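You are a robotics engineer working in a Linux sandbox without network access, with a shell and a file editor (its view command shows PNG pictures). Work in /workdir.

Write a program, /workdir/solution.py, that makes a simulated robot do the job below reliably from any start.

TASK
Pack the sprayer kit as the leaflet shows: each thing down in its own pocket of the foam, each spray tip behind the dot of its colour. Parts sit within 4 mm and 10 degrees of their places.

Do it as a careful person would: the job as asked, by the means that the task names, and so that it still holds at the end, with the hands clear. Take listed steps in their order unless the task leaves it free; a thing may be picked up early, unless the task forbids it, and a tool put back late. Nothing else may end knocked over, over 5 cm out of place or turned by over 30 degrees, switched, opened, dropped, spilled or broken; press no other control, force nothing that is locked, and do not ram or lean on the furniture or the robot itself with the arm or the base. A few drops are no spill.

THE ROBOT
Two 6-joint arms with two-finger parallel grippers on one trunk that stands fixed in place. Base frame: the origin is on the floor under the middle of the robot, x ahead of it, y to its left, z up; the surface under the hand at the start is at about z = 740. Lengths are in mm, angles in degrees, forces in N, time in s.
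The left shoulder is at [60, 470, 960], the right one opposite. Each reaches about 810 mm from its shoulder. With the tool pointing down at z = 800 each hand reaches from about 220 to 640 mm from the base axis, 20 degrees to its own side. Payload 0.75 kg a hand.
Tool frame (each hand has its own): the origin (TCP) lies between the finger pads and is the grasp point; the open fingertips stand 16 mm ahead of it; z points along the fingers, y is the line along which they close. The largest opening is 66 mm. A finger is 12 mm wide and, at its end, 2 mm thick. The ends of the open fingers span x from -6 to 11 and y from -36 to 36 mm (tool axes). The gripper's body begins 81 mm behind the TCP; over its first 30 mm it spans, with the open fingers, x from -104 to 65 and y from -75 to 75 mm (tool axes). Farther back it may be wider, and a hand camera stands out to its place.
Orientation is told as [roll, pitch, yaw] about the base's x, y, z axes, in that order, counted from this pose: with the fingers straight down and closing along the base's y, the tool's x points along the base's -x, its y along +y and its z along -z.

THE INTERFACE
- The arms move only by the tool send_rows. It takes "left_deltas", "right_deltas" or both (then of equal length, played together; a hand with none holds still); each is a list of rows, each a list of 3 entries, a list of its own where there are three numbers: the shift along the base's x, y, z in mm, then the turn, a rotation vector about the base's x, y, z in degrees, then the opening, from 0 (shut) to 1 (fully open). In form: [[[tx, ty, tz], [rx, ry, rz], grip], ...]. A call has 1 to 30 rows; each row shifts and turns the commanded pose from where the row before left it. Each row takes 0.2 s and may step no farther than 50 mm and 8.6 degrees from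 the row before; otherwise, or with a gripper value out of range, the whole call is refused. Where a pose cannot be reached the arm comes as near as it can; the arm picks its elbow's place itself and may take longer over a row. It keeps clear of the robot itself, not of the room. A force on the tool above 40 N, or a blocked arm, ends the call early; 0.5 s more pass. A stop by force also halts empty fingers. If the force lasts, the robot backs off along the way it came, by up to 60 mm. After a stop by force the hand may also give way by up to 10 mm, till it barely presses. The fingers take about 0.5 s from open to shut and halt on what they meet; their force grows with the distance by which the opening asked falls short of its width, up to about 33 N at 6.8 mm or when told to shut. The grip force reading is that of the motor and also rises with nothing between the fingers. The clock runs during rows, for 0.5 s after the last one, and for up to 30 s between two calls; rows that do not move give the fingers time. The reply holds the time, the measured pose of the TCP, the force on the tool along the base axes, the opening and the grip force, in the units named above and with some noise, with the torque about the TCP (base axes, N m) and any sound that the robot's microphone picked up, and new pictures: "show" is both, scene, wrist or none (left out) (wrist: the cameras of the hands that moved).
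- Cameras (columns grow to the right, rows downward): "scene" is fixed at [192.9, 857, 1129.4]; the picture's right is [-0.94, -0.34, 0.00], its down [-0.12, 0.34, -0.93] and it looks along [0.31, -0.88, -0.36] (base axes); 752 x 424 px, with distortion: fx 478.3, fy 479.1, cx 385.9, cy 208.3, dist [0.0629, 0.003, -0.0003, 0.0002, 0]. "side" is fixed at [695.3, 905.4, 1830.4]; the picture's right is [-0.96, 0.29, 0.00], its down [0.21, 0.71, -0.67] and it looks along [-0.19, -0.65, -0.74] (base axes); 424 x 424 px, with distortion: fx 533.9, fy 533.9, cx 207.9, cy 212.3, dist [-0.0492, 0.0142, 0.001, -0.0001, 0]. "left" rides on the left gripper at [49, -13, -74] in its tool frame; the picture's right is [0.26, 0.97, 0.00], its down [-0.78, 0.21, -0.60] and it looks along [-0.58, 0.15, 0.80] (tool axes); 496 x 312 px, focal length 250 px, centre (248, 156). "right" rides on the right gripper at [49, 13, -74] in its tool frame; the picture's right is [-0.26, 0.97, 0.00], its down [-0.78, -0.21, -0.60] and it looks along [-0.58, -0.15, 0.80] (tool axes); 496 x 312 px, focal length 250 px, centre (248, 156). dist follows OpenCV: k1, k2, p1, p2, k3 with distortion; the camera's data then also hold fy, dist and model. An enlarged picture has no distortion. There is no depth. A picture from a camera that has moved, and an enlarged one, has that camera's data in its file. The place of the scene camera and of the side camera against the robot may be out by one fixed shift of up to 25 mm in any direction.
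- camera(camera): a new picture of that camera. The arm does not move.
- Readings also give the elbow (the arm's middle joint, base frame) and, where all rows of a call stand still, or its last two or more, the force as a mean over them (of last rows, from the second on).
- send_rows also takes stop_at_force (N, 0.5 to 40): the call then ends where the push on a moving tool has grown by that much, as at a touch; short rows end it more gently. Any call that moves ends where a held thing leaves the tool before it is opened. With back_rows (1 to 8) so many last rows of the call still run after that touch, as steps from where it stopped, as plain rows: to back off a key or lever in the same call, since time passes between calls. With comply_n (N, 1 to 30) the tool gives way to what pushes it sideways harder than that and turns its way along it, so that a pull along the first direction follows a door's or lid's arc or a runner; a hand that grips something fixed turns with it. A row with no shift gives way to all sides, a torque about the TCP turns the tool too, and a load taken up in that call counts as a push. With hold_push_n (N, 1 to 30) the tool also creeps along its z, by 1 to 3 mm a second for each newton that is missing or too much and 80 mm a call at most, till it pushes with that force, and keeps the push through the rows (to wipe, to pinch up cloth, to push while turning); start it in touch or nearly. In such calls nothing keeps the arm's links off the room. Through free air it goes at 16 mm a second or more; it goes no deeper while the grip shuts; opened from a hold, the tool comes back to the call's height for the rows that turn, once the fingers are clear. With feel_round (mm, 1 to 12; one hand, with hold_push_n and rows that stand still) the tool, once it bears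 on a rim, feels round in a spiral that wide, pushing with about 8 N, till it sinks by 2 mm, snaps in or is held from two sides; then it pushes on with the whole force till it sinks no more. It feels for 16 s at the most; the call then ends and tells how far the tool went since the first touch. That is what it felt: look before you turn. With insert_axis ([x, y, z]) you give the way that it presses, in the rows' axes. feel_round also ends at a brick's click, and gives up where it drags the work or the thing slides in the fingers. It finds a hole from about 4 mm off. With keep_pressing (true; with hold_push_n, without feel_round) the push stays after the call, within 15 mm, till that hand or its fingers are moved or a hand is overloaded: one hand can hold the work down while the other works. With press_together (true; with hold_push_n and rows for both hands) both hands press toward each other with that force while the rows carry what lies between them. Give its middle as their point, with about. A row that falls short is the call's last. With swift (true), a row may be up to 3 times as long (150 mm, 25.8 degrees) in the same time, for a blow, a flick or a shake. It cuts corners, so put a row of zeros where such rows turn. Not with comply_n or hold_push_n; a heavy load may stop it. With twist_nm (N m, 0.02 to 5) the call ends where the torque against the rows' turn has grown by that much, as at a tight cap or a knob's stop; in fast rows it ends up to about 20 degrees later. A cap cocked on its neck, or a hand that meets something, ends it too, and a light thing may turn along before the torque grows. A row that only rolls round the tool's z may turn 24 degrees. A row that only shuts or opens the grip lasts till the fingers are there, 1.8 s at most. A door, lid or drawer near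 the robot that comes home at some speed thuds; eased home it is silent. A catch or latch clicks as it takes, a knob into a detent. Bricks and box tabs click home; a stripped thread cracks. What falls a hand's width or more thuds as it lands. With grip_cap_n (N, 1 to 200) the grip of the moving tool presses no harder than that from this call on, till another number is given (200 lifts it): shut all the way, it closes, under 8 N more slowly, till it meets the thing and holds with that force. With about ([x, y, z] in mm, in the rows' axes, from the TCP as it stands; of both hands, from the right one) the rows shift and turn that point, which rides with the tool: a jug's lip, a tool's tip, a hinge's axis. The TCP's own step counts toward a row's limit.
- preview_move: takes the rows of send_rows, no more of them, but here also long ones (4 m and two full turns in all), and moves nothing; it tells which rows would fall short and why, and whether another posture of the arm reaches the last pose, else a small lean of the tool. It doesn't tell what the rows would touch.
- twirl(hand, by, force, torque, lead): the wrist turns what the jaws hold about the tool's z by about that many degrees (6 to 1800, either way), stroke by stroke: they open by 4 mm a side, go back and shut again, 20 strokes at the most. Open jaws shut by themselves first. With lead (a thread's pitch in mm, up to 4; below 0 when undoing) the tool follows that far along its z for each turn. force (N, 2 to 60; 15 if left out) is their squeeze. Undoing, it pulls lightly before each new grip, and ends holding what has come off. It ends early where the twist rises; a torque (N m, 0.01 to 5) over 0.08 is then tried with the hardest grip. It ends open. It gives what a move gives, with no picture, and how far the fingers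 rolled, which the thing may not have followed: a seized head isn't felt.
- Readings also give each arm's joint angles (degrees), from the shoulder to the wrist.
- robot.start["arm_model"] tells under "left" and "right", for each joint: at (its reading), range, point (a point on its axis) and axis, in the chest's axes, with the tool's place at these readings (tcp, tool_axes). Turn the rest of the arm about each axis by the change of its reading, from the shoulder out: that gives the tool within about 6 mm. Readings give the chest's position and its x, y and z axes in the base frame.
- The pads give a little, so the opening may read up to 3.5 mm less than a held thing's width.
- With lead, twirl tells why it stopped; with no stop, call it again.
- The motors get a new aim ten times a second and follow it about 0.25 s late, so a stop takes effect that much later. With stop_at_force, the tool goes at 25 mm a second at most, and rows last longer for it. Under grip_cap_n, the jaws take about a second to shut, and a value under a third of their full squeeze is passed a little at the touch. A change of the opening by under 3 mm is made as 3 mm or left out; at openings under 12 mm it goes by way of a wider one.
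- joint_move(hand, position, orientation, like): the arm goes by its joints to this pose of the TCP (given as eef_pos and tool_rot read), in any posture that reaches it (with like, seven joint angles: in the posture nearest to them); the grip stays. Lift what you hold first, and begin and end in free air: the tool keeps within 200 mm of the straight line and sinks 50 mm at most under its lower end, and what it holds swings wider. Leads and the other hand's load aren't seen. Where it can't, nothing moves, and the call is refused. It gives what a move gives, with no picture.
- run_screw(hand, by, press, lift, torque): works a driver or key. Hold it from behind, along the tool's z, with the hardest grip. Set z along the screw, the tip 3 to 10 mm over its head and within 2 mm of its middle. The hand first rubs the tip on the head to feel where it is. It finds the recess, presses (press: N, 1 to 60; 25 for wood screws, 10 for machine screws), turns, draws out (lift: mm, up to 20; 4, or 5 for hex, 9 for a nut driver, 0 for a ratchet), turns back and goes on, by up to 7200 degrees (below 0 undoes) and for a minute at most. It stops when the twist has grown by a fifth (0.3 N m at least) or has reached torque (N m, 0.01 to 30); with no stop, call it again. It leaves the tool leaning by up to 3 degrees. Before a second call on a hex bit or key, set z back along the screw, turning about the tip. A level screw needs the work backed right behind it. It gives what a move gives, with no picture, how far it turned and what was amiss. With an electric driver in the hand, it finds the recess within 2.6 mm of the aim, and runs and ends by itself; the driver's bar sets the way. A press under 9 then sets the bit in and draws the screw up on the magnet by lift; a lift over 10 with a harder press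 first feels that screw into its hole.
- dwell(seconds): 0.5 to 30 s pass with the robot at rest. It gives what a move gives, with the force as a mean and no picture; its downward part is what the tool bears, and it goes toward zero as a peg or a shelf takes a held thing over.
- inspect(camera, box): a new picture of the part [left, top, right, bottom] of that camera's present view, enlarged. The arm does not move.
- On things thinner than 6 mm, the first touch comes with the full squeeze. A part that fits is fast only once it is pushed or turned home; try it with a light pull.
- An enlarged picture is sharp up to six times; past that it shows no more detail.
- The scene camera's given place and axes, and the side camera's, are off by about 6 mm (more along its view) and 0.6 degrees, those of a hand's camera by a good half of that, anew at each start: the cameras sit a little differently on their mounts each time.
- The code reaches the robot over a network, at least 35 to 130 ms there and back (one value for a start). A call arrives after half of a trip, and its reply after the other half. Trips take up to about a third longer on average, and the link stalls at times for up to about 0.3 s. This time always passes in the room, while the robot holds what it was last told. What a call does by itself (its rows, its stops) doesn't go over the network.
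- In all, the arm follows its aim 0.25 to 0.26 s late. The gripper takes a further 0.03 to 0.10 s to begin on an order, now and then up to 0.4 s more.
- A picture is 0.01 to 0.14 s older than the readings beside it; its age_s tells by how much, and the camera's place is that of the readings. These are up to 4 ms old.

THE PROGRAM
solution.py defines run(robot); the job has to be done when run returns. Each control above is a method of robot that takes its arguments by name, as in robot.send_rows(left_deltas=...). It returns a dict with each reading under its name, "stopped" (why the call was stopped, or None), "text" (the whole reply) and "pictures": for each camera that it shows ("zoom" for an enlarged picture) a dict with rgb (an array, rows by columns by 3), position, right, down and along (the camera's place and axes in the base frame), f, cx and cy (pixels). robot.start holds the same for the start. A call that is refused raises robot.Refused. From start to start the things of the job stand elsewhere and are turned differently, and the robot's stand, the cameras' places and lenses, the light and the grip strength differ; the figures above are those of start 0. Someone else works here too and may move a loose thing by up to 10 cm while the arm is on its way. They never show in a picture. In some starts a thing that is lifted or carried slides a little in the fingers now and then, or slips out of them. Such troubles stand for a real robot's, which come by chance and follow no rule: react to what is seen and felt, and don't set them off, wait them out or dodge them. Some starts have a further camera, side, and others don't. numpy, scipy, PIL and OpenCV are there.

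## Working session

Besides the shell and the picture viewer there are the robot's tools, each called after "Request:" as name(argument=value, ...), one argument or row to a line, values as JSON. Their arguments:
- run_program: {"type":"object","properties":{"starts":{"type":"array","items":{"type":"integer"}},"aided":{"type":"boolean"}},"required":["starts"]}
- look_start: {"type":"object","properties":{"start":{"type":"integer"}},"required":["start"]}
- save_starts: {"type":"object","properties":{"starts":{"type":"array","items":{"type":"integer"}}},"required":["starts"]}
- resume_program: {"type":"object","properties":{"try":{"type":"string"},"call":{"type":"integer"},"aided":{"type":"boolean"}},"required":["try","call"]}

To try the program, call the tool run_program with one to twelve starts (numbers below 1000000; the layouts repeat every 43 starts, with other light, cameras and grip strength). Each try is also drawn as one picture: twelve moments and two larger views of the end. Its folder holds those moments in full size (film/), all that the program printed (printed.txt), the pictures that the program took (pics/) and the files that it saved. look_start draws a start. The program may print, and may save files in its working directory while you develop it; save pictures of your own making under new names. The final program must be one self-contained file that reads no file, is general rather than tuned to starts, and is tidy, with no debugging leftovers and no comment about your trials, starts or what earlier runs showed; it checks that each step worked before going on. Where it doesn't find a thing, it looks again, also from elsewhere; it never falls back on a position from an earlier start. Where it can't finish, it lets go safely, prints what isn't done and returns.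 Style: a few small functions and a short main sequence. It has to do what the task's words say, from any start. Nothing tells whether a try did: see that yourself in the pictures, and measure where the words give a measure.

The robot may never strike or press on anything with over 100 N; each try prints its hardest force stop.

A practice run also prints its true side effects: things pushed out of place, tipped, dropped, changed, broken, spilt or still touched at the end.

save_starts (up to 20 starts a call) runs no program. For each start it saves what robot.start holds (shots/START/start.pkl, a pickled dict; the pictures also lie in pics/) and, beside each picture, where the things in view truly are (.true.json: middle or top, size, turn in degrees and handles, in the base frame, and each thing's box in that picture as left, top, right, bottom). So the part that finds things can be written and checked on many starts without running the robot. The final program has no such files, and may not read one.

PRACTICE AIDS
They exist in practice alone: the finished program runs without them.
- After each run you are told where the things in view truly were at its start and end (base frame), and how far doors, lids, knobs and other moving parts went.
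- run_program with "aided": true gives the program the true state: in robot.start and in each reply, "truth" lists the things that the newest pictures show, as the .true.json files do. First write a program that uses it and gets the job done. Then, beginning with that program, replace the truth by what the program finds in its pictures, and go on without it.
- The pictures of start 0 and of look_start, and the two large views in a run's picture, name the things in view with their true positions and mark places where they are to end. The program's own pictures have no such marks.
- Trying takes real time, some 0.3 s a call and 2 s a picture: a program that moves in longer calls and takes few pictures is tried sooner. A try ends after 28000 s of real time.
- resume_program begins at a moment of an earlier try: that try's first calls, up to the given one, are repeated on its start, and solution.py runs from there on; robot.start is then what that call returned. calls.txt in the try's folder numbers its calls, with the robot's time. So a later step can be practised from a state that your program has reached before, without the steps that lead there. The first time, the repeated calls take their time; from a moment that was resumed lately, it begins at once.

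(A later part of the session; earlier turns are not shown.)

```bash
cd /workdir; cat dev/m6_bench.py dev/m7_find.py
```

```text
# ---------------------------------------------------------------- looking over the table

class Bench:
    """The arms and all that is known about the things on the table.

    clutter is the height of whatever has no model: walls, the leaflet, cartons. It starts out cautious."""

    def __init__(self, robot):
        self.robot, self.arms = robot, [Arm(robot, side) for side in SHOULDER]
        self.box, self.board, self.parts = kit_box(), board(), []
        near = (abs(table_cells(10)) <= [740, 560]).all(2)
        self.clutter, self.bare = np.where(near, TABLE + 280, WALL), np.zeros_like(near)
        self.dice, self.box_lost, self.box_home = np.random.default_rng(0), False, None

    def bodies(self, *but):
        """The (pose, solid) pairs of everything that lies somewhere known."""
        return [(thing.pose, solid) for thing in [self.box, self.board] + self.parts
                if thing.pose is not None and thing not in but for solid in thing.solids]

    def terrain(self, *but):
        return Terrain(self.clutter, self.bodies(*but))

    def level_at(self, point):
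        """The height of what a part lies on here."""
        for thing, top in ((self.board, 8), (self.box, FOAM)):
            if thing.pose is not None and (abs(carry(inv(thing.pose), [point])[0]) < thing.points.max(0))[:2].all():
                return TABLE + top
        return TABLE

    def on_table(self, points):
        cells = ((points[:, :2] - CORNER) / 10).round().clip(0, np.array(self.bare.shape) - 1)
        return self.bare[tuple(cells.astype(int).T)].all()

    def over_box(self, point):
        return self.level_at(point) == TABLE + FOAM

    def may_hold(self, in_box):
        """The cells in which a part can lie: those of the box, or those of the table around it."""
        cells = np.pad(table_cells(10), ((0, 0), (0, 0), (0, 1)))
        inside = (abs(carry(inv(self.box.pose), cells)) < self.box.points.max(0))[..., :2].all(2)
        near_table = cv2.dilate(self.bare.astype(np.uint8), np.ones((7, 7))) > 0
        in_reach = np.min([norm((cells - shoulder)[..., :2], axis=2) for shoulder in SHOULDER.values()], 0) < 720
        low = cv2.erode(self.clutter, np.ones((7, 7))) < TABLE + 80
        return inside if in_box else ~inside & near_table & in_reach & low

    def contents(self):
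        return [part for part in self.parts if part.pose is not None and self.over_box(part.place)]

    def move_box(self, to):
        """Note that the box, and what lies in it, has moved over the table to this pose."""
        to = raised(levelled(to), TABLE - to[2, 3])
        for part in self.contents():
            part.pose = to @ inv(self.box.pose) @ part.pose
        self.box.pose = to


def snap(arm):
    return View(arm, arm.robot.camera(camera=arm.side)["pictures"][arm.side])


def park_pose(arm):
    return pose((280, 0.9 * SHOULDER[arm.side][1], 1090)) @ FINGERS_DOWN


def take_turn(bench, arm):
    """Get the other arm out of this one's way."""
    for other in bench.arms:
        if other is not arm and norm((other.tool - park_pose(other))[:3, 3]) > 80:
            travel(other, park_pose(other), bench.terrain())


def glance(arm, tool, terrain):
    """A picture from this pose, or from as far as the arm gets toward it."""
    try:
        travel(arm, tool, terrain)
    except Trouble as trouble:
        print(trouble)
    return snap(arm)


def look_around(bench, arm, target, distance, count):
    """Pictures of a place: the first from as nearly above as is convenient, the others from other sides."""
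    take_turn(bench, arm)
    terrain = bench.terrain()
    tools, costs = viewpoints(arm, target, distance, terrain)
    eyes, apart, views = (tools @ arm.lens)[:, :3, 3], np.full(len(tools), distance), []
    for _ in range(count):
        best = (costs + 0.03 * np.nan_to_num(abs(arm.joints(tools) - arm.q).max(1)) - 25 * apart / distance).argmin()
        apart = np.minimum(apart, norm(eyes - eyes[best], axis=1))
        views.append(glance(arm, tools[best], terrain))
    return views


def look_with_either(bench, target, distance, count):
    """The same, by the arm that has the wider choice of places to look from, counting in the way there."""
    def effort(arm):
        costs = viewpoints(arm, target, distance, bench.terrain())[1]
        return np.minimum(costs, 30).mean() + norm(arm.tool[:3, 3] - target) / 80

    return look_around(bench, min(bench.arms, key=effort), target, distance, count)


def survey(bench, distance):
    """Overlapping pictures of all that the arms can reach."""
    route = [(x, y) for x, ys in ((250, (590, 420, 250, 80)), (620, (80, 250, 420, 590)), (440, (590, 420, 250, 60)))
             for y in ys]
    return [look_around(bench, arm, (x, y * np.sign(SHOULDER[arm.side][1]), TABLE), distance, 1)[0]
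            for arm in bench.arms for x, y in route]


def map_clutter(bench, views):
    """Lower the clutter to the lowest line of sight that ends on the table or on a known thing."""
    heights, free = TABLE + np.arange(5, 300, 10), False
    for view in views:
        clear = (view.painted("table") | view.covered(bench.bodies(), 9)) & view.unblocked()
        clear = cv2.morphologyEx(clear.astype(np.uint8), cv2.MORPH_OPEN, np.ones((5, 5)))
        free = free | np.dstack([view.overhead(clear, 10, z) > 0.9 for z in heights])
    top = np.where(free.any(2), heights[free.argmax(2)], WALL)
    low = top < TABLE + 80
    before_table = ~np.maximum.accumulate(low, 0) & low.any(0)
    top = cv2.dilate(np.where(low | before_table, TABLE, top), np.ones((3, 3)))
    bench.clutter = np.minimum(bench.clutter, top)


def map_table(bench, views):
    """Mark the cells that lie safely on the table's top."""
    green = sum(view.overhead(view.painted("table"), 10, TABLE) for view in views) > 1.8
    _, labels, sizes, _ = cv2.connectedComponentsWithStats(cv2.erode(green.astype(np.uint8), np.ones((3, 3))))
    large = np.isin(labels, np.nonzero(sizes[:, cv2.CC_STAT_AREA] > 40)[0]) & (labels > 0)
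    outline = cv2.convexHull(cv2.findNonZero(large.astype(np.uint8)))
    bench.bare = cv2.fillConvexPoly(np.zeros(green.shape, np.uint8), outline, 1) > 0


def footprint(points, size, n, grow=0.0):
    """The outline of these points from above, filled in on a grid of 2 n + 1 cells."""
    mask = np.zeros((2 * n + 1, 2 * n + 1), np.float32)
    grown = (points[:, None, 1::-1] + ring(grow, 0, n=8)[:, :2]).reshape(-1, 2)
    cv2.fillConvexPoly(mask, cv2.convexHull(((grown / size + n) * 16).astype(np.int32)), 1, shift=4)
    return mask


def scan(thing, views, known, where, level=TABLE):
    """The poses, in these cells and on this level, at which the thing's colours stand out most: three for each rest."""
    size = max(2.5, thing.radius / 20)
    cells, n = table_cells(size), int((thing.radius + 12) / size) + 4
    solids, clear = [solid for solid in thing.solids if solid.colour != "light"], [view.unblocked(known) for view in views]

    @functools.cache
    def evidence(colour, height):
        sums = sum(view.overhead(np.dstack([view.painted(colour) & ok, ok]), size, level + height)
                   for view, ok in zip(views, clear))
        return sums[..., 0] / (sums[..., 1] + 0.3)

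    def score(lie):
        shapes = [carry(lie, solid.points) for solid in solids]
        inner, outer = (np.max([footprint(p, size, n, grow) for p in shapes], 0) for grow in (5, 5 + 3 * size))
        around, insides = (outer - inner) / (outer - inner).sum(), {}
        for solid, points in zip(solids, shapes):
            key = solid.colour, round(float(points[:, 2].mean()) / 8) * 8
            insides[key] = np.maximum(insides.get(key, 0), footprint(points, size, n))
        return np.mean([cv2.filter2D(evidence(*key), -1, inside / inside.sum() - around)
                        for key, inside in insides.items()], 0)

    for rest in thing.rests:
        lies = [spin(yaw) @ rest for yaw in np.arange(0, 360, 90 * size / thing.radius)]
        scores = np.array([score(lie) for lie in lies])
        best = scores.max(0) + cv2.resize(2.0 * where, cells.shape[1::-1])
        for _ in range(3):
            at = np.unravel_index(best.argmax(), best.shape)
            yield pose((*cells[at], level)) @ lies[scores[:, at[0], at[1]].argmax()]
            best[norm(cells - cells[at], axis=2) < 0.7 * thing.radius] = -1


# ---------------------------------------------------------------- the box, and calibration on it

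def calibrate(bench, sightings):
    """Find the arms' errors and the box's pose that explain all (view, fit) pairs."""
    spread = np.r_[([4] * 6 + [4, 4, 8] + [0.5] * 3 + [2.5] * 3 + [0.5] * 2) * 2, 100, 100, 20]
    floor = np.diag(np.square([0.25] * 3 + [0.08] * 3))
    weights = [inv(np.linalg.cholesky(fit.doubt[:6, :6] + floor)) for _, fit in sightings]
    start = bench.box.pose

    def misfit(x):
        for arm, errors in zip(bench.arms, x[:-3].reshape(2, -1)):
            arm.set_errors(errors)
        bench.box.pose = start @ pose((x[-3], x[-2], 0), (0, 0, x[-1]))
        errors = np.array([inv(bench.box.pose) @ view.camera @ fit.from_camera for view, fit in sightings])
        errors = np.c_[errors[:, :3, 3], turn_of(errors)]
        return np.array([w @ error for w, error in zip(weights, errors)])

    x, trust = np.zeros(len(spread)), np.ones((len(sightings), 1))
    for _ in range(4):
        x = least_squares(lambda x: np.r_[(misfit(x) * trust).ravel(), x / spread], x, x_scale=spread, max_nfev=4).x
        trust = 1 / np.hypot(1, norm(misfit(x), axis=1, keepdims=True) / 5)
    return misfit(x)


def sight_box(bench, view, guess):
    """A good fit of the box around a guess that may be some centimetres out, or None."""
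    inside = [(guess @ inv(bench.box.pose) @ part.pose, solid) for part in bench.contents() for solid in part.solids]
    for start in sorted(grid(*[range(-30, 31, 15)] * 2, *[[0]] * 4).reshape(-1, 6), key=norm):
        fit = Fit(bench.box, guess, [view], (30, 30, 30, 5, 5, 6), (12, 8, 5, 3, 2), inside, guess, start)
        if fit.quality > 0.8 and fit.count > 150:
            fit.from_camera = inv(view.camera) @ fit.pose
            return fit
    return None


def by_sight(thing, at, views, others=()):
    """The views in the order of how well they would show the thing at this pose."""
    return sorted(views, key=lambda view: -len(visible_edges(thing, at, view, others)[0])
                  / norm((view.camera - at)[:3, 3]))


def find_box(bench, views):
    """Give the box the pose that these views show; tells whether they do."""
    last_known = [] if bench.box.pose is None else [bench.box.pose]
    for rough in itertools.chain(last_known, scan(bench.box, views, ROBOT, bench.clutter < WALL)):
        for guess, view in itertools.product((rough, rough @ spin(180)), by_sight(bench.box, rough, views)[:4]):
            fit = sight_box(bench, view, guess)
            if fit:
                bench.move_box(fit.pose)
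                return True
    return False


def add_sightings(bench, views, sightings):
    for view in views:
        fit = sight_box(bench, view, bench.box.pose)
        if fit:
            sightings.append((view, fit))
            calibrate(bench, sightings)


def study_box(bench, arm):
    """Pictures of the box from postures that differ as much as they can."""
    take_turn(bench, arm)
    terrain = bench.terrain()
    options = [viewpoints(arm, carry(bench.box.pose, [(x, 0, FOAM)])[0], distance, terrain)
               for x in (-70, 0, 70) for distance in (190, 270)]
    tools, costs = map(np.concatenate, zip(*options))
    costs += terrain.cost(raised(tools, -35), OPEN)
    joints = arm.joints(tools[costs < costs.min() + 14])
    apart = np.full(len(joints), 1e3)
    for _ in range(8):
        q = joints[apart.argmax()]
        apart = np.minimum(apart, norm((joints - q) * [2, 1.5, 1, 1, 1, 0.5], axis=1))
        yield glance(arm, arm.tool_at(q), terrain)


def box_as_seen(bench, view):
    """The box's pose as the arm that took this picture has it in this posture. Follows the box when it slides."""
    load = view.arm.load
    others = bench.bodies(bench.box) + [(view.tool @ load.held, solid) for solid in (load.solids if load else ())]
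    frame = pose(view.tool[:3, 3], turn_of(bench.box.pose))
    fit = Fit(bench.box, bench.box.pose, [view], (3, 3, 0.2, 0.2, 0.2, 0.7), (6, 4, 2, 1), others, frame)
    say("  box  q %.2f n %d" % (fit.quality, fit.count), fit.change)  # DEV
    note("box", fit.pose, bench.box.pose, [p.pose for p in bench.parts], load and (load.name, load.held))  # DEV
    if fit.quality > 0.65 and fit.count > 30 and abs(fit.change[2]) < 1.5:
        bench.move_box(fit.pose)
        return fit.pose
    if fit.quality < 0.5 and fit.seen > 100:
        bench.box_lost = True
        raise Trouble("the box is not where it was")
    return bench.box.pose

# ---------------------------------------------------------------- finding the parts

def overlap(thing, at, views, others):
    """How well the thing's outline and the patches of its colours cover each other, from 0 to 1."""
    both = either = 0
    for view in views:
        shapes = {colour: view.covered([(at, solid) for solid in thing.solids if solid.colour == colour], 1)
                  for colour in {solid.colour for solid in thing.solids}}
        inside, clear = np.any([*shapes.values()], 0), view.unblocked(others)
        near = cv2.distanceTransform((~inside).astype(np.uint8), cv2.DIST_L2, 3) < 0.4 * np.sqrt(inside.sum())
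        both += (np.any([shape & view.painted(colour) for colour, shape in shapes.items()], 0) & clear).sum()
        either += ((inside | near & view.painted(thing.solids[0].colour)) & clear).sum()
    return both / max(either, 30)


def candidates(bench, thing, views, level):
    """Where the thing may lie, as (merit, pose) pairs: flat on the table, or anyhow at about this level in the box."""
    others, colours = bench.bodies(thing), {"light"} | {solid.colour for solid in thing.solids}
    known = ROBOT + [body for body in bench.bodies(thing, bench.board) if level == TABLE or body[1].colour in colours]
    for rough in scan(thing, views, known, bench.may_hold(level > TABLE), level):
        middle = carry(rough, [thing.middle])[0]
        trust = (1 - tilt(rough) / 600) * 0.6 ** sum(norm((middle - mirage)[:2]) < 12 for mirage in thing.mirages)
        nearest = by_sight(thing, rough, views, others)[:4]
        for guess in rough, about(middle, (0, 0, 180)) @ rough:
            if level == TABLE:
                guess = raised(guess, bench.level_at(middle) - TABLE)
                fit = Fit(thing, guess, nearest, (10, 10, 0.1, 0.1, 0.1, 10), (10, 6, 4, 2, 1), others)
            else:
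                fit = best_fit(thing, guess, nearest, (6, 6, 10, 12, 12, 10), others)
            yield fit.quality ** 2 * overlap(thing, fit.pose, nearest, known) * trust, fit.pose


def find(bench, thing, views, levels=(TABLE,)):
    """Give the thing the best pose that these views offer; tells whether that is good enough."""
    found = [pair for level in levels for pair in candidates(bench, thing, views, level)]
    merit, best = max(found + [(0, None)], key=lambda pair: pair[0])
    say("  find", thing.name, "%.2f" % merit, None if best is None else (carry(best, [thing.middle])[0], round(tilt(best))), np.sort([m for m, _ in found])[::-1][:6].round(2).tolist())  # DEV
    note("find", thing.name, best, len(views))  # DEV
    thing.pose = best if merit > 0.22 else None
    return thing.pose is not None


def search(bench, place, shows):
    """Look around a place, then all over the table, till the views pass this test; tells whether they did."""
    place = np.append(place[:2], TABLE + 20)
    return shows(look_with_either(bench, place, 320, 4)) or shows(survey(bench, 380))


def locate(bench, part):
    """Look for a lost part, on the table and in the box."""
    part.doubtful = True
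    if not search(bench, part.last_place, lambda views: find(bench, part, views, (TABLE, TABLE + 32, TABLE + 58))):
        part.mirages.clear()
        raise Trouble(f"the {part.name} is not to be seen")


def read_dots(bench, views):
    """The tips' colours in the order of the dots, from left to right."""
    def share(colour, x):
        dot = [(bench.box.pose, Solid(None, np.vstack([ring(3, z, x, DOTS_Y) for z in (FOAM, FOAM + 0.1)])))]
        return sum((view.painted(colour) & view.covered(dot, 1) & view.unblocked()).sum() for view in views)

    shares = {(colour, x): share(colour, x) for colour in TIP_COLOURS for x in TIPS_X}
    return max(itertools.permutations(TIP_COLOURS), key=lambda order: sum(map(shares.get, zip(order, TIPS_X))))


def lookalikes(bench, part, at):
    """The turns in which the part may just as well lie: down in a pocket, only those that are no wider."""
    sunk = bench.over_box(at[:3, 3]) and carry(at, part.points)[:, 2].min() < TABLE + FOAM - 4
    widest = np.ptp(part.points, axis=0) + (3 if sunk else np.inf)
    return [turn for turn in part.lookalikes if (np.ptp(carry(turn, part.points), axis=0) < widest).all()]


def refit(bench, part, views):
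    """The best fit near the part's pose, or that of a lookalike if the views clearly speak for it."""
    others = bench.bodies(part)
    fit = best_fit(part, part.pose, views, (3, 3, 5, 8, 8, 3), others)
    rivals = [fit] + [Fit(part, fit.pose @ turn, views, (3, 3, 3, 5, 5, 3), (4, 2, 1, 1), others)
                      for turn in lookalikes(bench, part, fit.pose)]
    merits = [rival.count * rival.quality * (0.1 + overlap(part, rival.pose, views, others)) for rival in rivals]
    if part.lookalikes: say("  rivals", np.round(merits))  # DEV
    return fit if merits[0] > 0.85 * max(merits) else rivals[np.argmax(merits)]


def check(bench, part):
    """Measure from several sides how a part lies; in the box, look again before believing that it lies wrong."""
    from_box, boxed = inv(bench.box.pose) @ part.pose, bench.over_box(part.place)
    for distance, count in ((130, 3), (170, 5)):
        part.pose = bench.box.pose @ from_box
        views = look_with_either(bench, part.place, distance + part.radius, count)
        for view, box in [(view, box_as_seen(bench, view)) for view in views if boxed]:
            view.offset = bench.box.pose @ inv(box)
        fit = refit(bench, part, views)
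        say("  check", part.name, "q %.2f n %d" % (fit.quality, fit.count), fit.change)  # DEV
        note("check", part.name, part.pose, fit.pose, [view.offset for view in views], [p.pose for p in bench.parts], bench.box.pose)  # DEV
        part.pose = fit.pose
        if fit.quality > 0.6 and (seated(bench, part) or not boxed):
            break
    if fit.quality < 0.55:
        part.mirages.append(part.place)
        part.lose("does not lie as expected")
    part.doubtful, part.checked = False, True


def seated(bench, part):
    """Whether the part lies in its pocket, with room to spare on what the job allows."""
    if part.pose is None:
        return False
    errors = inv(bench.box.pose @ part.seat) @ part.pose @ part.twins
    error = errors[norm(turn_of(errors), axis=1).argmin()]
    shift, rise = carry(error, [part.middle])[0] - part.middle, (carry(error, part.points) - part.points)[:, 2].max()
    return bool(norm(shift) < 3.3 and rise < 4 and norm(turn_of(error)) < 12)
```

```bash
cd /workdir; cat dev/m8_plan.py
```

```text
# ---------------------------------------------------------------- planning a carry

LIFT = 85.0
GRASP_ROOM, RELEASE_ROOM = 12.0, 6.0
DETOUR, HOPELESS = 40.0, 300.0


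class Holds:
    """What it costs to hold a thing at a pose, by arm, grip and twin."""

    def __init__(self, arms, thing, at, grips=None):
        self.arms, self.grips, self.poses = arms, grips or thing.grips, at @ thing.twins
        self.tools = self.poses @ np.array([grip.tool for grip in self.grips])[:, None]
        lean, skew = tilt(self.tools @ FINGERS_DOWN), self.tools[..., 2, 1]
        unease = (lean / 28) ** 2 + 1000 * (lean > 62) + 100 * skew ** 2 + [[grip.cost / 2] for grip in self.grips]
        self.costs = np.array([arm.strain(self.tools) + arm.strain(raised(self.tools, LIFT)) / 2 + unease
                               for arm in arms])

    def among(self, terrain, room, height=0.0):
        """Add the cost of coming near other things with the fingers this much wider than the thing."""
        i, j = np.nonzero(self.costs.min(0) < HOPELESS)
        widths = np.array([grip.width for grip in self.grips])
        self.costs[:, i, j] += terrain.cost(raised(self.tools[i, j], height), widths[i] + room)
        return self

    def to(self, other):
        """The cost of a carry from here to there, by arm and grip."""
        return self.costs.min(2) + other.costs.min(2)


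def holds_at_seat(bench, arms, part, grips=None):
    """The more steeply the camera looks down on a part, the more exactly it can be set in."""
    holds = Holds(arms, part, bench.box.pose @ part.seat, grips).among(bench.terrain(part), RELEASE_ROOM, 5)
    for arm, costs in zip(arms, holds.costs):
        costs += (np.degrees(np.arccos(holds.tools[..., 2, :3] @ unit(arm.lens[:3, 3]))) / 12) ** 2
    return holds


class Carry:
    """The best arm and grip between two Holds; start is the first pose, turned to suit the grip."""

    def __init__(self, first, last):
        costs = first.to(last)
        a, g = np.unravel_index(costs.argmin(), costs.shape)
        self.arm, self.grip, self.cost = first.arms[a], first.grips[g], costs[a, g]
        self.start = first.poses[first.costs[a, g].argmin()]


def firm_ground(bench, terrain):
    """Which of the terrain's cells can bear a part: bare table, foam, and the flat tops of packed bottles."""
    top = terrain.layers[..., 0]
    firm = cv2.resize(bench.bare.astype(np.uint8), top.shape[::-1], interpolation=cv2.INTER_NEAREST) & (top <= TABLE)
    patches = [(bench.box, rectangle(-172, 172, -127, 127, 0), 1)] + [(bench.box, pocket, 0) for pocket in pockets()]
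    patches += [(part, rectangle(-17, 17, -44, 26, 0), 1) for part in bench.parts
                if part.name == "bottle" and seated(bench, part)]
    for thing, outline, value in patches:
        cv2.fillPoly(firm, [terrain.index(carry(thing.pose, outline))[:, ::-1].astype(np.int32)], value)
    return firm > 0


def resting_places(bench, part, terrain):
    """Random poses in which the part would rest safely, clear of all else; most of them within reach of both arms."""
    firm = firm_ground(bench, terrain)
    cells = table_cells(terrain.CELL)[firm]
    farthest = np.max([norm(cells - shoulder[:2], axis=1) for shoulder in SHOULDER.values()], 0)
    chance = np.where(farthest < 730, 1, 0.03)
    for x, y in bench.dice.choice(cells, 6000, p=chance / chance.sum()):
        rest = part.rests[bench.dice.integers(len(part.rests)) * bench.dice.integers(2)]
        at = pose((x, y, 0)) @ spin(bench.dice.uniform(0, 360)) @ rest
        under = carry(at, part.skin)
        cell = tuple(terrain.index(under).T)
        level = terrain.layers[cell][:, 0].max()
        borne = under[firm[cell] & (terrain.layers[cell][:, 0] > level - 1), :2].astype(np.float32)
        if len(borne) > 5 and bench.on_table(under) and terrain.layers[cell][:, 1].max() < level + 1:
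            margin = cv2.pointPolygonTest(cv2.convexHull(borne), carry(at, [part.middle])[0, :2], True)
            if margin > 0.3 * np.ptp(part.points, axis=0).min():
                yield raised(at, level)


def hazard(part, stop):
    """A cost for leaving a part other than upright on the table, or close to the robot."""
    nearest, _, lowest = carry(stop, part.points).min(0)
    return tilt(stop) / 3 + (lowest - TABLE) / 2.5 + max(DECK[0] + 90 - nearest, 0) / 2


def route(bench, part, bound=np.inf, make_way_for=None):
    """The next carry of this part: to its seat or, if that is awkward, to a stop from which it is easier.

    Gives the cost of the whole way, the carry, and the stop or None. Stops that cost over bound are not sought."""
    terrain = bench.terrain(part)
    here = Holds(bench.arms, part, part.pose).among(bench.terrain(), GRASP_ROOM)
    seat = holds_at_seat(bench, bench.arms, part)
    way, choice = Carry(here, seat), None
    best = way.cost if way.cost < HOPELESS and not make_way_for else np.inf

    def by_way_of(stop):
        return here.to(stop).min() + min(stop.to(seat).min(), HOPELESS) + DETOUR + hazard(part, stop.poses[0])

    if make_way_for or DETOUR + here.costs.min() + seat.costs.min() < min(best, bound, 2 * HOPELESS):
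        places = (at for at in resting_places(bench, part, terrain) if not near(part, at, make_way_for, 100))
        places = itertools.islice(places, 1200 // int(len(part.twins) ** 0.5))
        for stop in sorted((Holds(bench.arms, part, at) for at in places), key=by_way_of)[:150]:
            if by_way_of(stop) < best and by_way_of(stop.among(terrain, GRASP_ROOM)) < best:
                best, way, choice = by_way_of(stop), Carry(here, stop), stop.poses[0]
    return best, way, choice


def near(part, at, other, gap):
    return bool(other) and norm(carry(at, [part.middle])[0] - other.place) < part.radius + other.radius + gap


def in_the_way(bench, part):
    """The loose neighbour, if there is one, that makes this part so hard to grip that it is worth setting aside."""
    seat = holds_at_seat(bench, bench.arms, part)

    def effort(other):
        here = Holds(bench.arms, part, part.pose).among(bench.terrain(other), GRASP_ROOM)
        cost = min(here.to(seat).min(), here.costs.min() + 2 * DETOUR + min(seat.costs.min(), HOPELESS))
        if other:
            cost += DETOUR + Holds(bench.arms, other, other.pose).among(bench.terrain(), GRASP_ROOM).costs.min()
        return cost

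    loose = [other for other in bench.parts if other is not part and other.pose is not None
             and near(other, other.pose, part, 60) and not seated(bench, other)]
    return min([None] + loose, key=effort)


def destination(bench, arm, regrip=False):
    """Where the load is to go: as planned, unless it has shifted too much for that or has to be gripped anew."""
    part, terrain = arm.load, bench.terrain()
    grips = [Grip(inv(part.held), part.width)]

    def holds_at(stop):
        if stop is None:
            return holds_at_seat(bench, [arm], part, grips)
        return Holds([arm], part, stop, grips).among(terrain, RELEASE_ROOM)

    if regrip or holds_at(part.stop).costs.min() >= HOPELESS:
        part.stop = min(itertools.islice(resting_places(bench, part, terrain), 300), default=part.stop,
                        key=lambda stop: holds_at(stop).costs.min() + hazard(part, stop))
    holds = holds_at(part.stop)
    return holds.poses[holds.costs.argmin()]


def room_for_box(bench, shift, terrain):
    """Whether the box can slide this far and stay on the table without touching anything."""
    swept = np.vstack([carry(pose(share * shift) @ bench.box.pose, bench.box.skin) for share in (0.25, 0.5, 0.75, 1)])
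    swept = swept[(abs(carry(inv(bench.box.pose), swept)) > bench.box.points.max(0) + 1)[:, :2].any(1)]
    footing = carry(pose(shift) @ bench.box.pose, rectangle(-100, 100, -80, 80, 0))
    return terrain.depth(swept)[1] < 1 and bench.on_table(footing)


def helpful_shift(bench, part, best):
    """How far to slide the box, if that makes this part's way cheaper than best."""
    home, terrain, choice = bench.box.pose, bench.terrain(bench.box, *bench.contents()), np.zeros(3)
    for shift in np.vstack([ring(length, 0, n=12) for length in (40, 80, 120, 160)]):
        effort = 1.5 * DETOUR + 0.3 * norm(shift)
        if effort < best and room_for_box(bench, shift, terrain):
            bench.move_box(pose(shift) @ home)
            cost = effort + route(bench, part, best - effort)[0]
            bench.move_box(home)
            if cost < best:
                best, choice = cost, shift
    return choice
```

```bash
cd /workdir; cat dev/m9_work.py
```

```text
# ---------------------------------------------------------------- picking and putting

def reach(arm, tool, tolerance=1.5):
    """Go to a nearby pose, and again if the arm comes to rest off it."""
    for allowed in tolerance * np.array([1, 1.3, 1.6, 2]):
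        arm.step(arm.joints(tool))
        if norm((arm.tool - tool)[:3, 3]) < allowed and norm(turn_of(inv(arm.tool) @ tool)) < allowed / 2.5:
            return


def rise(arm, height):
    arm.step(arm.joints(raised(arm.tool, height)))


def lower(arm, tool):
    """Creep down to this pose, or till the hand sinks no further; tells how far short it ends.

    The first move takes up the joints' friction, so that a halt after it is a touch."""
    trace = "(%.1f %.1f %.1f)" % (*(tool - arm.tool)[:3, 3],)  # DEV
    rise(arm, -3)
    gaps = [arm.tool[2, 3] - tool[2, 3]]
    while gaps[-1] > 1 and 2 * len(gaps) < gaps[0] - gaps[-1] + 16 and (len(gaps) < 5 or gaps[-5] > gaps[-1] + 1):
        trace += "(%.1f %.1f %.1f)" % (*(tool - arm.tool)[:3, 3],)  # DEV
        arm.nudge([*(0.5 * (tool - arm.tool)[:2, 3]), -2])
        gaps.append(arm.tool[2, 3] - tool[2, 3])
    say("    ", trace, (tool - arm.tool)[:3, 3], turn_of(tool @ inv(arm.tool)))  # DEV
    return gaps[-1]


def lookout(arm, tool, height, terrain):
    """A pose at this height over a grasp, from which the camera has the grasp in the middle of its picture."""
    heading = unit(np.cross(tool[:3, 1], UP))
    shifts = grid(np.arange(-1.2, 1.3, 0.2) * height, (-30, -15, 0, 15, 30)).reshape(-1, 2)
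    tools = np.array([pose(height * UP + ahead * heading + aside * tool[:3, 1]) @ tool for ahead, aside in shifts])
    seen = carry(inv(tools @ arm.lens), [tool[:3, 3]])[:, 0]
    costs = pose_costs(arm, tools, terrain, OPEN) + 100 * (unit(seen)[:, 1] + 0.1) ** 2 + abs(shifts[:, 1]) / 3
    return tools[costs.argmin()]


def look_closely(bench, arm, part):
    """Correct the part's pose from a picture taken near it."""
    fit = best_fit(part, part.pose, [snap(arm)], (6, 6, 0.8, 1, 1, 6), bench.bodies(part))
    say("  close q %.2f n %d" % (fit.quality, fit.count), fit.change)  # DEV
    note("close", part.name, part.pose, fit.pose)  # DEV
    if fit.quality < 0.5:
        part.lose("is not where it was")
    if fit.quality < 0.78 and not part.checked:
        part.lose("needs a second look")
    part.pose = fit.pose


def straddle(arm, tool, width, terrain):
    """Bring the fingers down on both sides of what they are to grip, as wide apart as there is room for."""
    openings = np.minimum(width + GRASP_ROOM + np.arange(0, 17, 4), OPEN)
    arm.opening = min(openings, key=lambda opening: terrain.cost(tool, opening) - opening / 10)
    reach(arm, raised(tool, 35), 3)
    arm.step(arm.joints(raised(tool, 18)))
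    reach(arm, tool)
    if norm((arm.tool - tool)[:3, 3]) > 5:
        arm.snags.append(arm.q)
        raise Trouble(f"something is in the way of the {arm.side} hand")


def pick(bench, part, way):
    arm, grip, terrain = way.arm, way.grip, bench.terrain()
    take_turn(bench, arm)
    part.pose, arm.opening = way.start, OPEN
    travel(arm, lookout(arm, part.pose @ grip.tool, LIFT, terrain), terrain)
    look_closely(bench, arm, part)
    reach(arm, lookout(arm, part.pose @ grip.tool, 45, terrain), 4)
    look_closely(bench, arm, part)
    part.doubtful = True
    straddle(arm, part.pose @ grip.tool, grip.width, terrain)
    arm.set_opening(0, grip_cap_n=part.squeeze)
    view = snap(arm)
    fit = Fit(part, part.pose, [view], (0.3, 2, 0.1, 0.2, 0.2, 3), (3, 2, 1, 1), bench.bodies(part), levelled(view.tool))
    say("  grip %.1f/%.1f q %.2f n %d" % (arm.width, grip.width, fit.quality, fit.count), fit.change, (inv(part.pose @ grip.tool) @ arm.tool)[:3, 3])  # DEV
    note("grip", part.name, part.pose, fit.pose)  # DEV
    if not -4 < arm.width - grip.width < 2:
        part.lose("is not properly between the fingers")
    arm.load, part.pose, part.held, part.width = part, None, inv(view.tool) @ fit.pose, grip.width
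    rise(arm, LIFT)
    look_at_load(arm)


def look_at_load(arm):
    """Notice whether the part has shifted in the fingers, if the picture can tell; gives the picture."""
    view, part = snap(arm), arm.load
    same = Fit(part, view.tool @ part.held, [view], (0.1,) * 6, (1, 1))
    moved = best_fit(part, view.tool @ part.held, [view], (5, 0.5, 5, 1.5, 10, 1.5), frame=view.tool)
    telling = moved.seen > 0.7 * len(visible_edges(part, moved.pose, view, ())[0])
    say("  held q %.2f n %d | q %.2f n %d" % (same.quality, same.count, moved.quality, moved.count), moved.change, telling)  # DEV
    note("held", part.name, same.pose, moved.pose)  # DEV
    if telling and moved.quality > max(same.quality + 0.15, 0.6):
        part.held = inv(view.tool) @ moved.pose
    return view


def examine_load(bench, arm):
    """Look at the load in front of the table, where a dark part shows, too."""
    rise(arm, LIFT)
    aside = pose((420, 0.7 * SHOULDER[arm.side][1], TABLE + 180))
    tools = aside @ np.array(ANY_SPIN) @ pose(turn=turn_of(arm.tool))
    travel(arm, tools[arm.strain(tools).argmin()], bench.terrain())
    look_at_load(arm)


def set_in(bench, arm, goal):
    """Lower the load into its pocket, trying along a spiral where it meets the foam; tells whether it went in."""
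    part, terrain, in_box = arm.load, bench.terrain(), inv(bench.box.pose) @ goal
    spare = min(terrain.depth(carry(raised(goal @ inv(part.held), -1), finger_skin(part.width + RELEASE_ROOM)))[0], 5)

    def aim():
        view, n = look_at_load(arm), part.tries % 12
        beside = spin(137.5 * n)[:3, 0] * 0.8 * np.sqrt(n) + (0, part.lead, 0)
        return box_as_seen(bench, view) @ pose(beside) @ in_box @ inv(part.held)

    tool = aim()
    for _ in range(3):
        reach(arm, raised(tool, part.depth + 18))
        tool = aim()
        arm.step(arm.joints(raised(tool, part.depth + 10)))
        short = lower(arm, raised(tool, spare))
        part.tries += 1
        if short < max(1.5, part.leeway - spare) and tilt(look_at_load(arm).tool @ part.held @ inv(goal)) < 10:
            say("  tries", part.tries, "spare %.1f" % spare)  # DEV
            part.pose = bench.box.pose @ in_box
            return True
    say("  tries 99")  # DEV
    return False


def set_down(bench, arm, goal):
    """Lower the load onto its stop."""
    part, view = arm.load, look_at_load(arm)
    seen = box_as_seen(bench, view) @ inv(bench.box.pose) @ goal if bench.over_box(goal[:3, 3]) else goal
    reach(arm, raised(seen @ inv(part.held), 12))
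    lower(arm, raised(seen @ inv(part.held), -3))
    part.pose = goal


def let_go(arm):
    """Stop pressing, open the fingers a little, and lift them clear before opening them fully."""
    part, arm.load = arm.load, None
    arm.step(arm.q)
    arm.set_opening(part.width + RELEASE_ROOM)
    rise(arm, 30)
    arm.opening = OPEN
    rise(arm, LIFT - 30)


def put(bench, arm):
    """Put the load into its pocket or at its stop. What keeps missing is given a stop, to be gripped anew."""
    part, goal = arm.load, destination(bench, arm)
    take_turn(bench, arm)
    travel(arm, raised(goal @ inv(part.held), LIFT), bench.terrain())
    if part.stop is not None:
        set_down(bench, arm, goal)
    elif not set_in(bench, arm, goal):
        examine_load(bench, arm)
        destination(bench, arm, regrip=part.tries // 3 % 2 == 0)
        raise Trouble(f"the {part.name} does not go into its pocket")
    let_go(arm)


def drag_box(bench, shift):
    """Slide the box over the table, by the place on its wall that lies in line with its middle."""
    box, terrain = bench.box, bench.terrain()
    here = Holds(bench.arms, box, box.pose).among(terrain, GRASP_ROOM)
    here.costs += (np.cross(here.tools[..., :3, 3] - box.place, unit(shift))[..., 2] / 8) ** 2
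    way = Carry(here, Holds(bench.arms, box, pose(shift) @ box.pose))
    say("drag", shift, way.arm.side, "cost %.0f" % way.cost, way.grip.tool[:3, 3])  # DEV
    if way.cost >= HOPELESS:
        raise Trouble("there is no hold on the box")
    arm, steps = way.arm, int(norm(shift) / 20) + 1
    take_turn(bench, arm)
    arm.opening = way.grip.width + GRASP_ROOM
    travel(arm, raised(box.pose @ way.grip.tool, 60), terrain)
    tool = box_as_seen(bench, snap(arm)) @ way.grip.tool
    straddle(arm, tool, way.grip.width, terrain)
    arm.set_opening(0, grip_cap_n=15)
    bench.box_lost = True
    for step in range(steps):
        arm.step(arm.joints(pose(shift * (step + 1) / steps) @ tool))
        bench.move_box(pose(shift / steps) @ box.pose)
    arm.set_opening(way.grip.width + GRASP_ROOM)
    rise(arm, 60)
    arm.opening = OPEN


# ---------------------------------------------------------------- the job

PATIENCE = 6000.0  # seconds on the robot's clock


def back_off(bench):
    """After a mishap: notice a lost load, free empty fingers, and lift the hands."""
    for arm in bench.arms:
        if arm.load and arm.width < arm.load.width - 5:
            arm.load.last_place, arm.load = arm.tool[:3, 3], None
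        if not arm.load and arm.opening < OPEN:
            arm.set_opening(max(arm.opening, arm.width + RELEASE_ROOM))
        if arm.tool[2, 3] < TABLE + LIFT + 30:
            rise(arm, TABLE + LIFT + 40 - arm.tool[2, 3])
        arm.opening = arm.opening if arm.load else OPEN


def persist(bench, step, *about_what, mishaps=8, until=PATIENCE):
    """Repeat a step for as long as it says that there is more to do, backing off after each mishap."""
    shaken = False
    for _ in range(5 * mishaps):
        if not mishaps or max(arm.time for arm in bench.arms) > until:
            return
        try:
            if shaken:
                back_off(bench)
            shaken = False
            if not step(bench, *about_what):
                return
        except (Trouble, bench.robot.Refused, ValueError) as trouble:
            print(trouble)
            say("TROUBLE", trouble, _tb.format_exc() if isinstance(trouble, ValueError) else "")  # DEV
            shaken, mishaps = True, mishaps - 1


def tidy_up(bench):
    """Find the box again if need be, or set down what a hand holds; tells whether there was such a thing to do."""
    holding = [arm for arm in bench.arms if arm.load]
    if bench.box_lost:
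        if not search(bench, bench.box.place, functools.partial(find_box, bench)):
            raise Trouble("the box is not to be seen")
        bench.box_lost = False
    elif holding:
        put(bench, holding[0])
    else:
        return False
    return True


def pack(bench, part, make_way_for=None):
    """Take the next step toward having this part in its pocket, or out of another's way; tells whether it did."""
    if tidy_up(bench):
        return True
    if part.pose is None:
        locate(bench, part)
    elif part.doubtful:
        check(bench, part)
    elif seated(bench, part) or make_way_for and not near(part, part.pose, make_way_for, 60):
        return False
    else:
        advance(bench, part, make_way_for)
    return True


def advance(bench, part, make_way_for):
    """Pick the part up, unless it pays to slide the box or to set a neighbour aside first."""
    cost, way, part.stop = route(bench, part, make_way_for=make_way_for)
    say(part.name, way.arm.side, "cost %.0f total %.0f lean %.0f" % (way.cost, cost, tilt(way.start @ way.grip.tool @ FINGERS_DOWN)), "" if part.stop is None else ("stop", part.stop[:3, 3], round(tilt(part.stop))), make_way_for and make_way_for.name)  # DEV
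    neighbour = None if make_way_for else in_the_way(bench, part)
    shift = np.zeros(3) if make_way_for or neighbour else helpful_shift(bench, part, cost)
    if neighbour:
        persist(bench, pack, neighbour, part, mishaps=3)
        if in_the_way(bench, part) is neighbour:
            raise Trouble(f"the {neighbour.name} is still in the way of the {part.name}")
    elif shift.any():
        drag_box(bench, shift)
    elif way.cost < HOPELESS:
        pick(bench, part, way)
    else:
        part.doubtful = True
        raise Trouble(f"there is no hold on the {part.name}")


def return_box(bench):
    """Slide the box back to where it stood."""
    if tidy_up(bench):
        return True
    if norm(bench.box_home - bench.box.place) < 25:
        return False
    drag_box(bench, bench.box_home - bench.box.place)
    return True


def take_stock(bench):
    """Find the box, calibrate both arms on it, then find the parts."""
    for arm in bench.arms:
        arm.jump(arm.joints(park_pose(arm)))
    views, sightings = survey(bench, bench.dice.uniform(400, 430)), []
    if not find_box(bench, views):
        raise Trouble("the box is not to be seen")
    add_sightings(bench, by_sight(bench.box, bench.box.pose, views)[:8], sightings)
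    map_clutter(bench, views)
    for arm in bench.arms[::-1]:
        add_sightings(bench, study_box(bench, arm), sightings)
    say(len(sightings), "rms", calibrate(bench, sightings).std().round(2), "box", bench.box.pose[:2, 3], turn_of(bench.box.pose)[2])  # DEV
    note("cal", [(a.offsets, a.lens, a.foot) for a in bench.arms], bench.box.pose)  # DEV
    if any(sum(view.arm is arm for view, _ in sightings) < 4 for arm in bench.arms):
        raise Trouble("the box was not seen well enough")
    tips = [tip(*pair) for pair in zip(read_dots(bench, [view for view, _ in sightings]), TIPS_X)]
    bench.parts = [sprayer(), bottle(-12), bottle(50), hank(), battery(), brush(), adaptor(), cup(), funnel(),
                   *tips[::-1], spare_filter(105), spare_filter(145)]
    map_table(bench, views)
    for thing in [bench.board] + sorted(bench.parts, key=lambda part: -part.radius):
        thing.doubtful = find(bench, thing, views) and tilt(thing.pose) > 20
    bench.box_home = bench.box.place
    map_clutter(bench, views)
    note("found", [t.pose for t in [bench.board] + bench.parts], bench.clutter, bench.bare)  # DEV


def clear_hands(bench):
    """Park both hands; what one still holds it first lowers onto whatever lies below."""
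    for arm in bench.arms:
        if arm.load:
            lower(arm, raised(arm.tool, TABLE - arm.tool[2, 3]))
            arm.load = None
            arm.set_opening(OPEN)
            rise(arm, LIFT)
        travel(arm, park_pose(arm), bench.terrain())


def report(bench):
    left = [part.name for part in bench.parts if part.doubtful or not seated(bench, part)]
    if not bench.parts:
        print("Not done: the box was not found, so nothing is packed.")
    elif left:
        print("Not done: not known to lie in its pocket:", ", ".join(left))
    elif norm(bench.box_home - bench.box.place) > 45:
        print("Not done: all is packed, but the box is not back in its place.")
    else:
        print("Done: each part was seen to lie in its pocket.")


def run(robot):
    bench = Bench(robot)
    persist(bench, take_stock, mishaps=3)
    for _ in range(2):
        for part in bench.parts:
            part.doubtful |= seated(bench, part)
            persist(bench, pack, part)
    if bench.parts:
        persist(bench, return_box, mishaps=3, until=1.2 * PATIENCE)
    persist(bench, clear_hands, mishaps=3, until=np.inf)
    report(bench)
```

```bash
cd /workdir; cat dev/log.py dev/drop.py dev/rp.py dev/ed.py build.sh tmp/p4.py tmp/w1.py dev/tr.py dev/st.sh; ls runs | tail -12
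```

```text
# ---- development only
import pickle as _pk, time as _tm, traceback as _tb
_L = []
def note(tag, *x): _L.append(("note", tag, x))
def say(*a):
    with open("say.txt", "a") as f: print(*a, file=f)
def _pack(r):
    r = dict(r)
    if r.get("pictures"): r["pictures"] = {k: {**p, "rgb": cv2.imencode(".png", p["rgb"])[1]} for k, p in r["pictures"].items()}
    return r
class _Log:
    def __init__(s, robot): s.r = robot; s.start = robot.start; s.Refused = robot.Refused; _L.append(("start", {}, _pack(robot.start)))
    def __getattr__(s, n):
        def f(**k):
            r = getattr(s.r, n)(**k); _L.append((n, k, _pack(r))); return r
        return f
_run = run
def run(robot):
    np.set_printoptions(precision=1, suppress=True, linewidth=170); t = _tm.process_time()
    try: _run(_Log(robot))
    except Exception: print(_tb.format_exc())
    finally:
        if type(robot).__name__ != "Replay": _pk.dump(_L, open("log.pkl", "wb"))
        print("cpu %.0f s, %d calls" % (_tm.process_time() - t, sum(l[0] != "note" for l in _L)))

# ---- development only: injected drops
_rise, _travel, _plan = rise, travel, {}
def _due(arm, kind):
    if not arm.load: return False
    if not _plan:
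        r = np.random.default_rng(int(abs(arm.robot.start["left_eef_pos"][0] * 1000 + arm.robot.start["left_ft_force"][0] * 10 + arm.robot.start["right_ft_force"][1] * 100)))
        names = ["sprayer", "bottle", "cable hank", "battery", "brush", "adaptor", "cup", "funnel", "grey tip", "red tip", "filter"]
        _plan.update({n: (r.choice(["lift", "travel"]), r.uniform(0.35, 1)) for n in r.choice(names, 5, replace=False)}); _plan[None] = None
        say("PLAN", _plan)
    if _plan.get(arm.load.name, (0,))[0] == kind: return _plan.pop(arm.load.name)[1]
def _drop(arm, what):
    arm.set_opening(arm.load.width + 12); arm.set_opening(0); note("drop", arm.load.name)
    raise Trouble(f"INJECTED drop of {arm.load.name} {what} at {arm.tool[:3, 3].round()}")
def rise(arm, height):
    f = height == LIFT and _due(arm, "lift")
    _rise(arm, height * (f or 1))
    if f: _drop(arm, "lift %.2f" % f)
def travel(arm, tool, terrain):
    f = _due(arm, "travel")
    if f: tool = arm.tool_at(arm.q + f * (arm.joints(tool) - arm.q)); tool[2, 3] = max(tool[2, 3], 865)
    _travel(arm, tool, terrain)
    if f: _drop(arm, "travel %.2f" % f)
"load logs; replay"
import sys,glob,pickle,cv2,numpy as np,os,time
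sys.path.insert(0,'/workdir'); sys.path.insert(0,'/workdir/dev')
from mont import mont
np.set_printoptions(precision=2,suppress=True,linewidth=170)
for f in sorted(glob.glob('/workdir/dev/m[0-9]_*.py')): exec(compile(open(f).read(),f,'exec'))
def note(*a): pass
def say(*a): pass
def unpack(r):
    if isinstance(r,dict) and r.get('pictures'): r={**r,'pictures':{k:{**p,'rgb':cv2.imdecode(p['rgb'],1)} for k,p in r['pictures'].items()}}
    return r
OLD=[False]
def loadlog(run):
    OLD[0]=int(run[:3])<30
    return pickle.load(open(glob.glob(f'/workdir/runs/{run}*/log.pkl')[0],'rb'))
class Replay:
    replay=True
    class Refused(Exception): pass
    def __init__(s,L): s.start=unpack(L[0][2]); s.C=[l for l in L[1:] if l[0]!='note']; s.i=0
    def __getattr__(s,n):
        def f(**k):
            m,kk,r=s.C[s.i]; s.i+=1
            assert m==n,(s.i,m,n)
            return unpack(r)
        return f
def allviews(L):
    "bench with the final calibration, and every picture as (index in log, last note, View)"
    b=Bench(Replay(L)); arms={a.side:a for a in b.arms}; V=[]; tag=None
    for i,(n,k,r) in enumerate(L[1:],1):
        if n=='note':
            tag=(k,r)
            if k=='cal':
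                for a,o in zip(b.arms,r[0]): a.offsets,a.lens,a.foot=o
                b.box.pose=r[1]
        elif n in('camera','inspect'):
            p=unpack(r)['pictures']; v=View(arms[k['camera']],p.get('zoom') or p[k['camera']]); v.tag=tag; v.i=i; V.append(v)
            if OLD[0]: v.q=joints_for(v.arm.side,camera_pose(p.get('zoom') or p[k['camera']])@inv(v.arm.mount))
        elif 'left_width' in r or 'right_width' in r:
            for a in b.arms:
                if a.side+'_width' in r: a.read(r)
    return b,V
def bgr(v): return v.rgb[...,::-1].clip(0,255).astype(np.uint8).copy()
def draw(model,at,v,others=(),im=None,col=(255,0,255)):
    im=bgr(v) if im is None else im; pts,_,_=visible_edges(model,at,v,others)
    for q in v.project(carry(inv(v.camera)@at,pts)): cv2.circle(im,tuple((q*16).astype(int)),12,col,-1,cv2.LINE_AA,4)
    return im
def allparts(): return {p.name:p for p in [sprayer(),bottle(-12),hank(),battery(),brush(),adaptor(),cup(),funnel(),tip('grey',154),tip('green',124),tip('red',94),spare_filter(105)]}
def tagged(L,V,tag):
    "(view, note payload) for notes that follow their picture"
    out=[]
    for i,l in enumerate(L):
        if l[0]=='note' and l[1]==tag: out.append(([v for v in V if v.i<i][-1],l[2]))
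    return out
def crop(im,v,at,part,half=70,size=300):
    c=v.project(carry(inv(v.camera)@at,[part.middle]))[0]; k=size/2/half
    return cv2.warpAffine(im,np.array([[k,0,size/2-k*c[0]],[0,k,size/2-k*c[1]]]),(size,size),flags=cv2.INTER_CUBIC),lambda q:(q-c)*k+size/2
def show(v,part,at,half=70,size=300,box=None,text='',others=()):
    im,f=crop(cv2.convertScaleAbs(bgr(v),alpha=1.3),v,at,part,half,size)
    for m,a,col,o in [(part,at,(255,0,255),others)]+([(kit_box(),box,(0,255,255),[(at,s) for s in part.solids])] if box is not None else []):
        pts=visible_edges(m,a,v,o)[0]
        for q in f(v.project(carry(inv(v.camera)@a,pts))): cv2.circle(im,tuple((q*16).astype(int)),14,col,-1,cv2.LINE_AA,4)
    cv2.putText(im,text,(3,12),0,0.4,(0,255,0)); return im
def sheet(ims,n,fn='/workdir/tmp/m.png'):
    ims=list(ims); ims+=[0*ims[0]]*(-len(ims)%n); cv2.imwrite(fn,np.vstack([np.hstack(ims[i:i+n]) for i in range(0,len(ims),n)]))
def sub(f,a,b,n=1):
    import glob
    f=glob.glob('/workdir/dev/'+f+'_*.py')[0]
    s=open(f).read(); assert s.count(a)>=1,(f,a); assert n==0 or s.count(a)==n,(f,a,s.count(a)); open(f,'w').write(s.replace(a,b))
def swap(f,a,b,new):
    import glob
    f=glob.glob('/workdir/dev/'+f+'_*.py')[0]
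    s=open(f).read(); i=s.index(a); j=s.index(b,i+1) if b else len(s); open(f,'w').write(s[:i]+new+s[j:])
#!/bin/bash
# build.sh [extra files...]: modules + extras -> solution.py
cd /workdir; cat dev/m[0-9]_*.py "$@" > solution.py; python3 -c "import solution" 
exec(open('/workdir/dev/rp.py').read())
def setup(run):
    L=loadlog(run); b=Bench(Replay(L))
    for l in L:
        if l[0]=='note' and l[1]=='cal':
            for a,o in zip(b.arms,l[2][0]): a.offsets,a.lens,a.foot=o
            b.box.pose=l[2][1]
        if l[0]=='note' and l[1]=='found': f=l[2]; break
    b.parts=[sprayer(),bottle(-12),bottle(50),hank(),battery(),brush(),adaptor(),cup(),funnel(),tip('grey',154),tip('green',124),tip('red',94),spare_filter(105),spare_filter(145)]
    for t,p in zip([b.board]+b.parts,f[0]): t.pose=p
    b.clutter,b.bare=f[1:]
    return b
def plan(b):
    t0=time.process_time(); out=[]
    for p in b.parts:
        o=p.name.split()[-1][:5]+':'
        if p.pose is None: out.append(o+'LOST'); continue
        for k in range(6):
            cost,c,p.stop=route(b,p)
            nb=in_the_way(b,p)
            if nb:
                c2,w,st=route(b,nb,make_way_for=p); o+='(%.0f)ASIDE %s %.0f/%.0f '%(cost,nb.name,w.cost,c2)
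                if st is None: o+='NOSTOP'; break
                nb.pose=st; continue
            sh=helpful_shift(b,p,cost)
            if sh.any(): o+='DRAG%s '%sh[:2].round(); b.move_box(pose(sh)@b.box.pose); continue
            if c.cost>=HOPELESS: o+='FAIL'; break
            o+='%s%.0f/%.0f '%(c.arm.side[0],c.cost,tilt(c.start@c.grip.tool@FINGERS_DOWN))
            if p.stop is None: break
            p.pose=p.stop; o+="@%.0f,%.0f "%(carry(p.pose,p.points)[:,2].min()-TABLE,tilt(p.pose))
        p.pose=b.box.pose@p.seat
        if c.cost>25 or 'DRAG' in o or 'ASIDE' in o or o.count('/')>2: out.append(o)
    return ' '.join(out)+' cpu %.0f'%(time.process_time()-t0)
if __name__=='__main__':
    for r in sys.argv[1:]: print(r,plan(setup(r)),flush=True)
"w1.py run i...: the pictures nearest to these log indices"
exec(open('/workdir/dev/rp.py').read())
L=loadlog(sys.argv[1]); b,V=allviews(L); ims=[]
for i in sys.argv[2:]:
    v=min(V,key=lambda v:abs(v.i-int(i))); im=cv2.convertScaleAbs(bgr(v),alpha=1.3); cv2.putText(im,str(v.i),(3,14),0,0.5,(0,255,0)); ims.append(im)
sheet(ims,2)
"tr.py run name-substring: the truth of a thing whenever it changes"
import sys,pickle,glob
L=pickle.load(open(glob.glob(f'/workdir/runs/{sys.argv[1]}/log.pkl')[0],'rb')); last={}
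for i,l in enumerate(L):
    if l[0]!='note' and l[2].get('truth'):
        ts=[t for t in l[2]['truth'] if sys.argv[2] in t['name']]
        for t in ts:
            k=(t['name'],tuple(t['centre']),t['yaw'],t['tilt'])
            if k not in last: print(i,*k)
            last[k]=1
#!/bin/bash
# st.sh run-prefix: unusual lines of say.txt
for d in /workdir/runs/$1*; do echo "== $(basename $d)"; grep -v '^     ' $d/say.txt | grep 'cost\|drag\|TROUBLE\|tries [2-9]\|tries 1[0-9]\|\(close\|check.*\|box \) q 0.[0-6][0-9] n [0-9]* \[\|Error' | grep -v 'cost 1\?[0-9] total \(1\?[0-9]\|[45][0-9]\) ' | cut -c1-120; done
031_start47
031_start55
031_start58
031_start59
031_start61
032_start0
033_start0
033_start58
034_start49
034_start50
034_start53
034_start54
```

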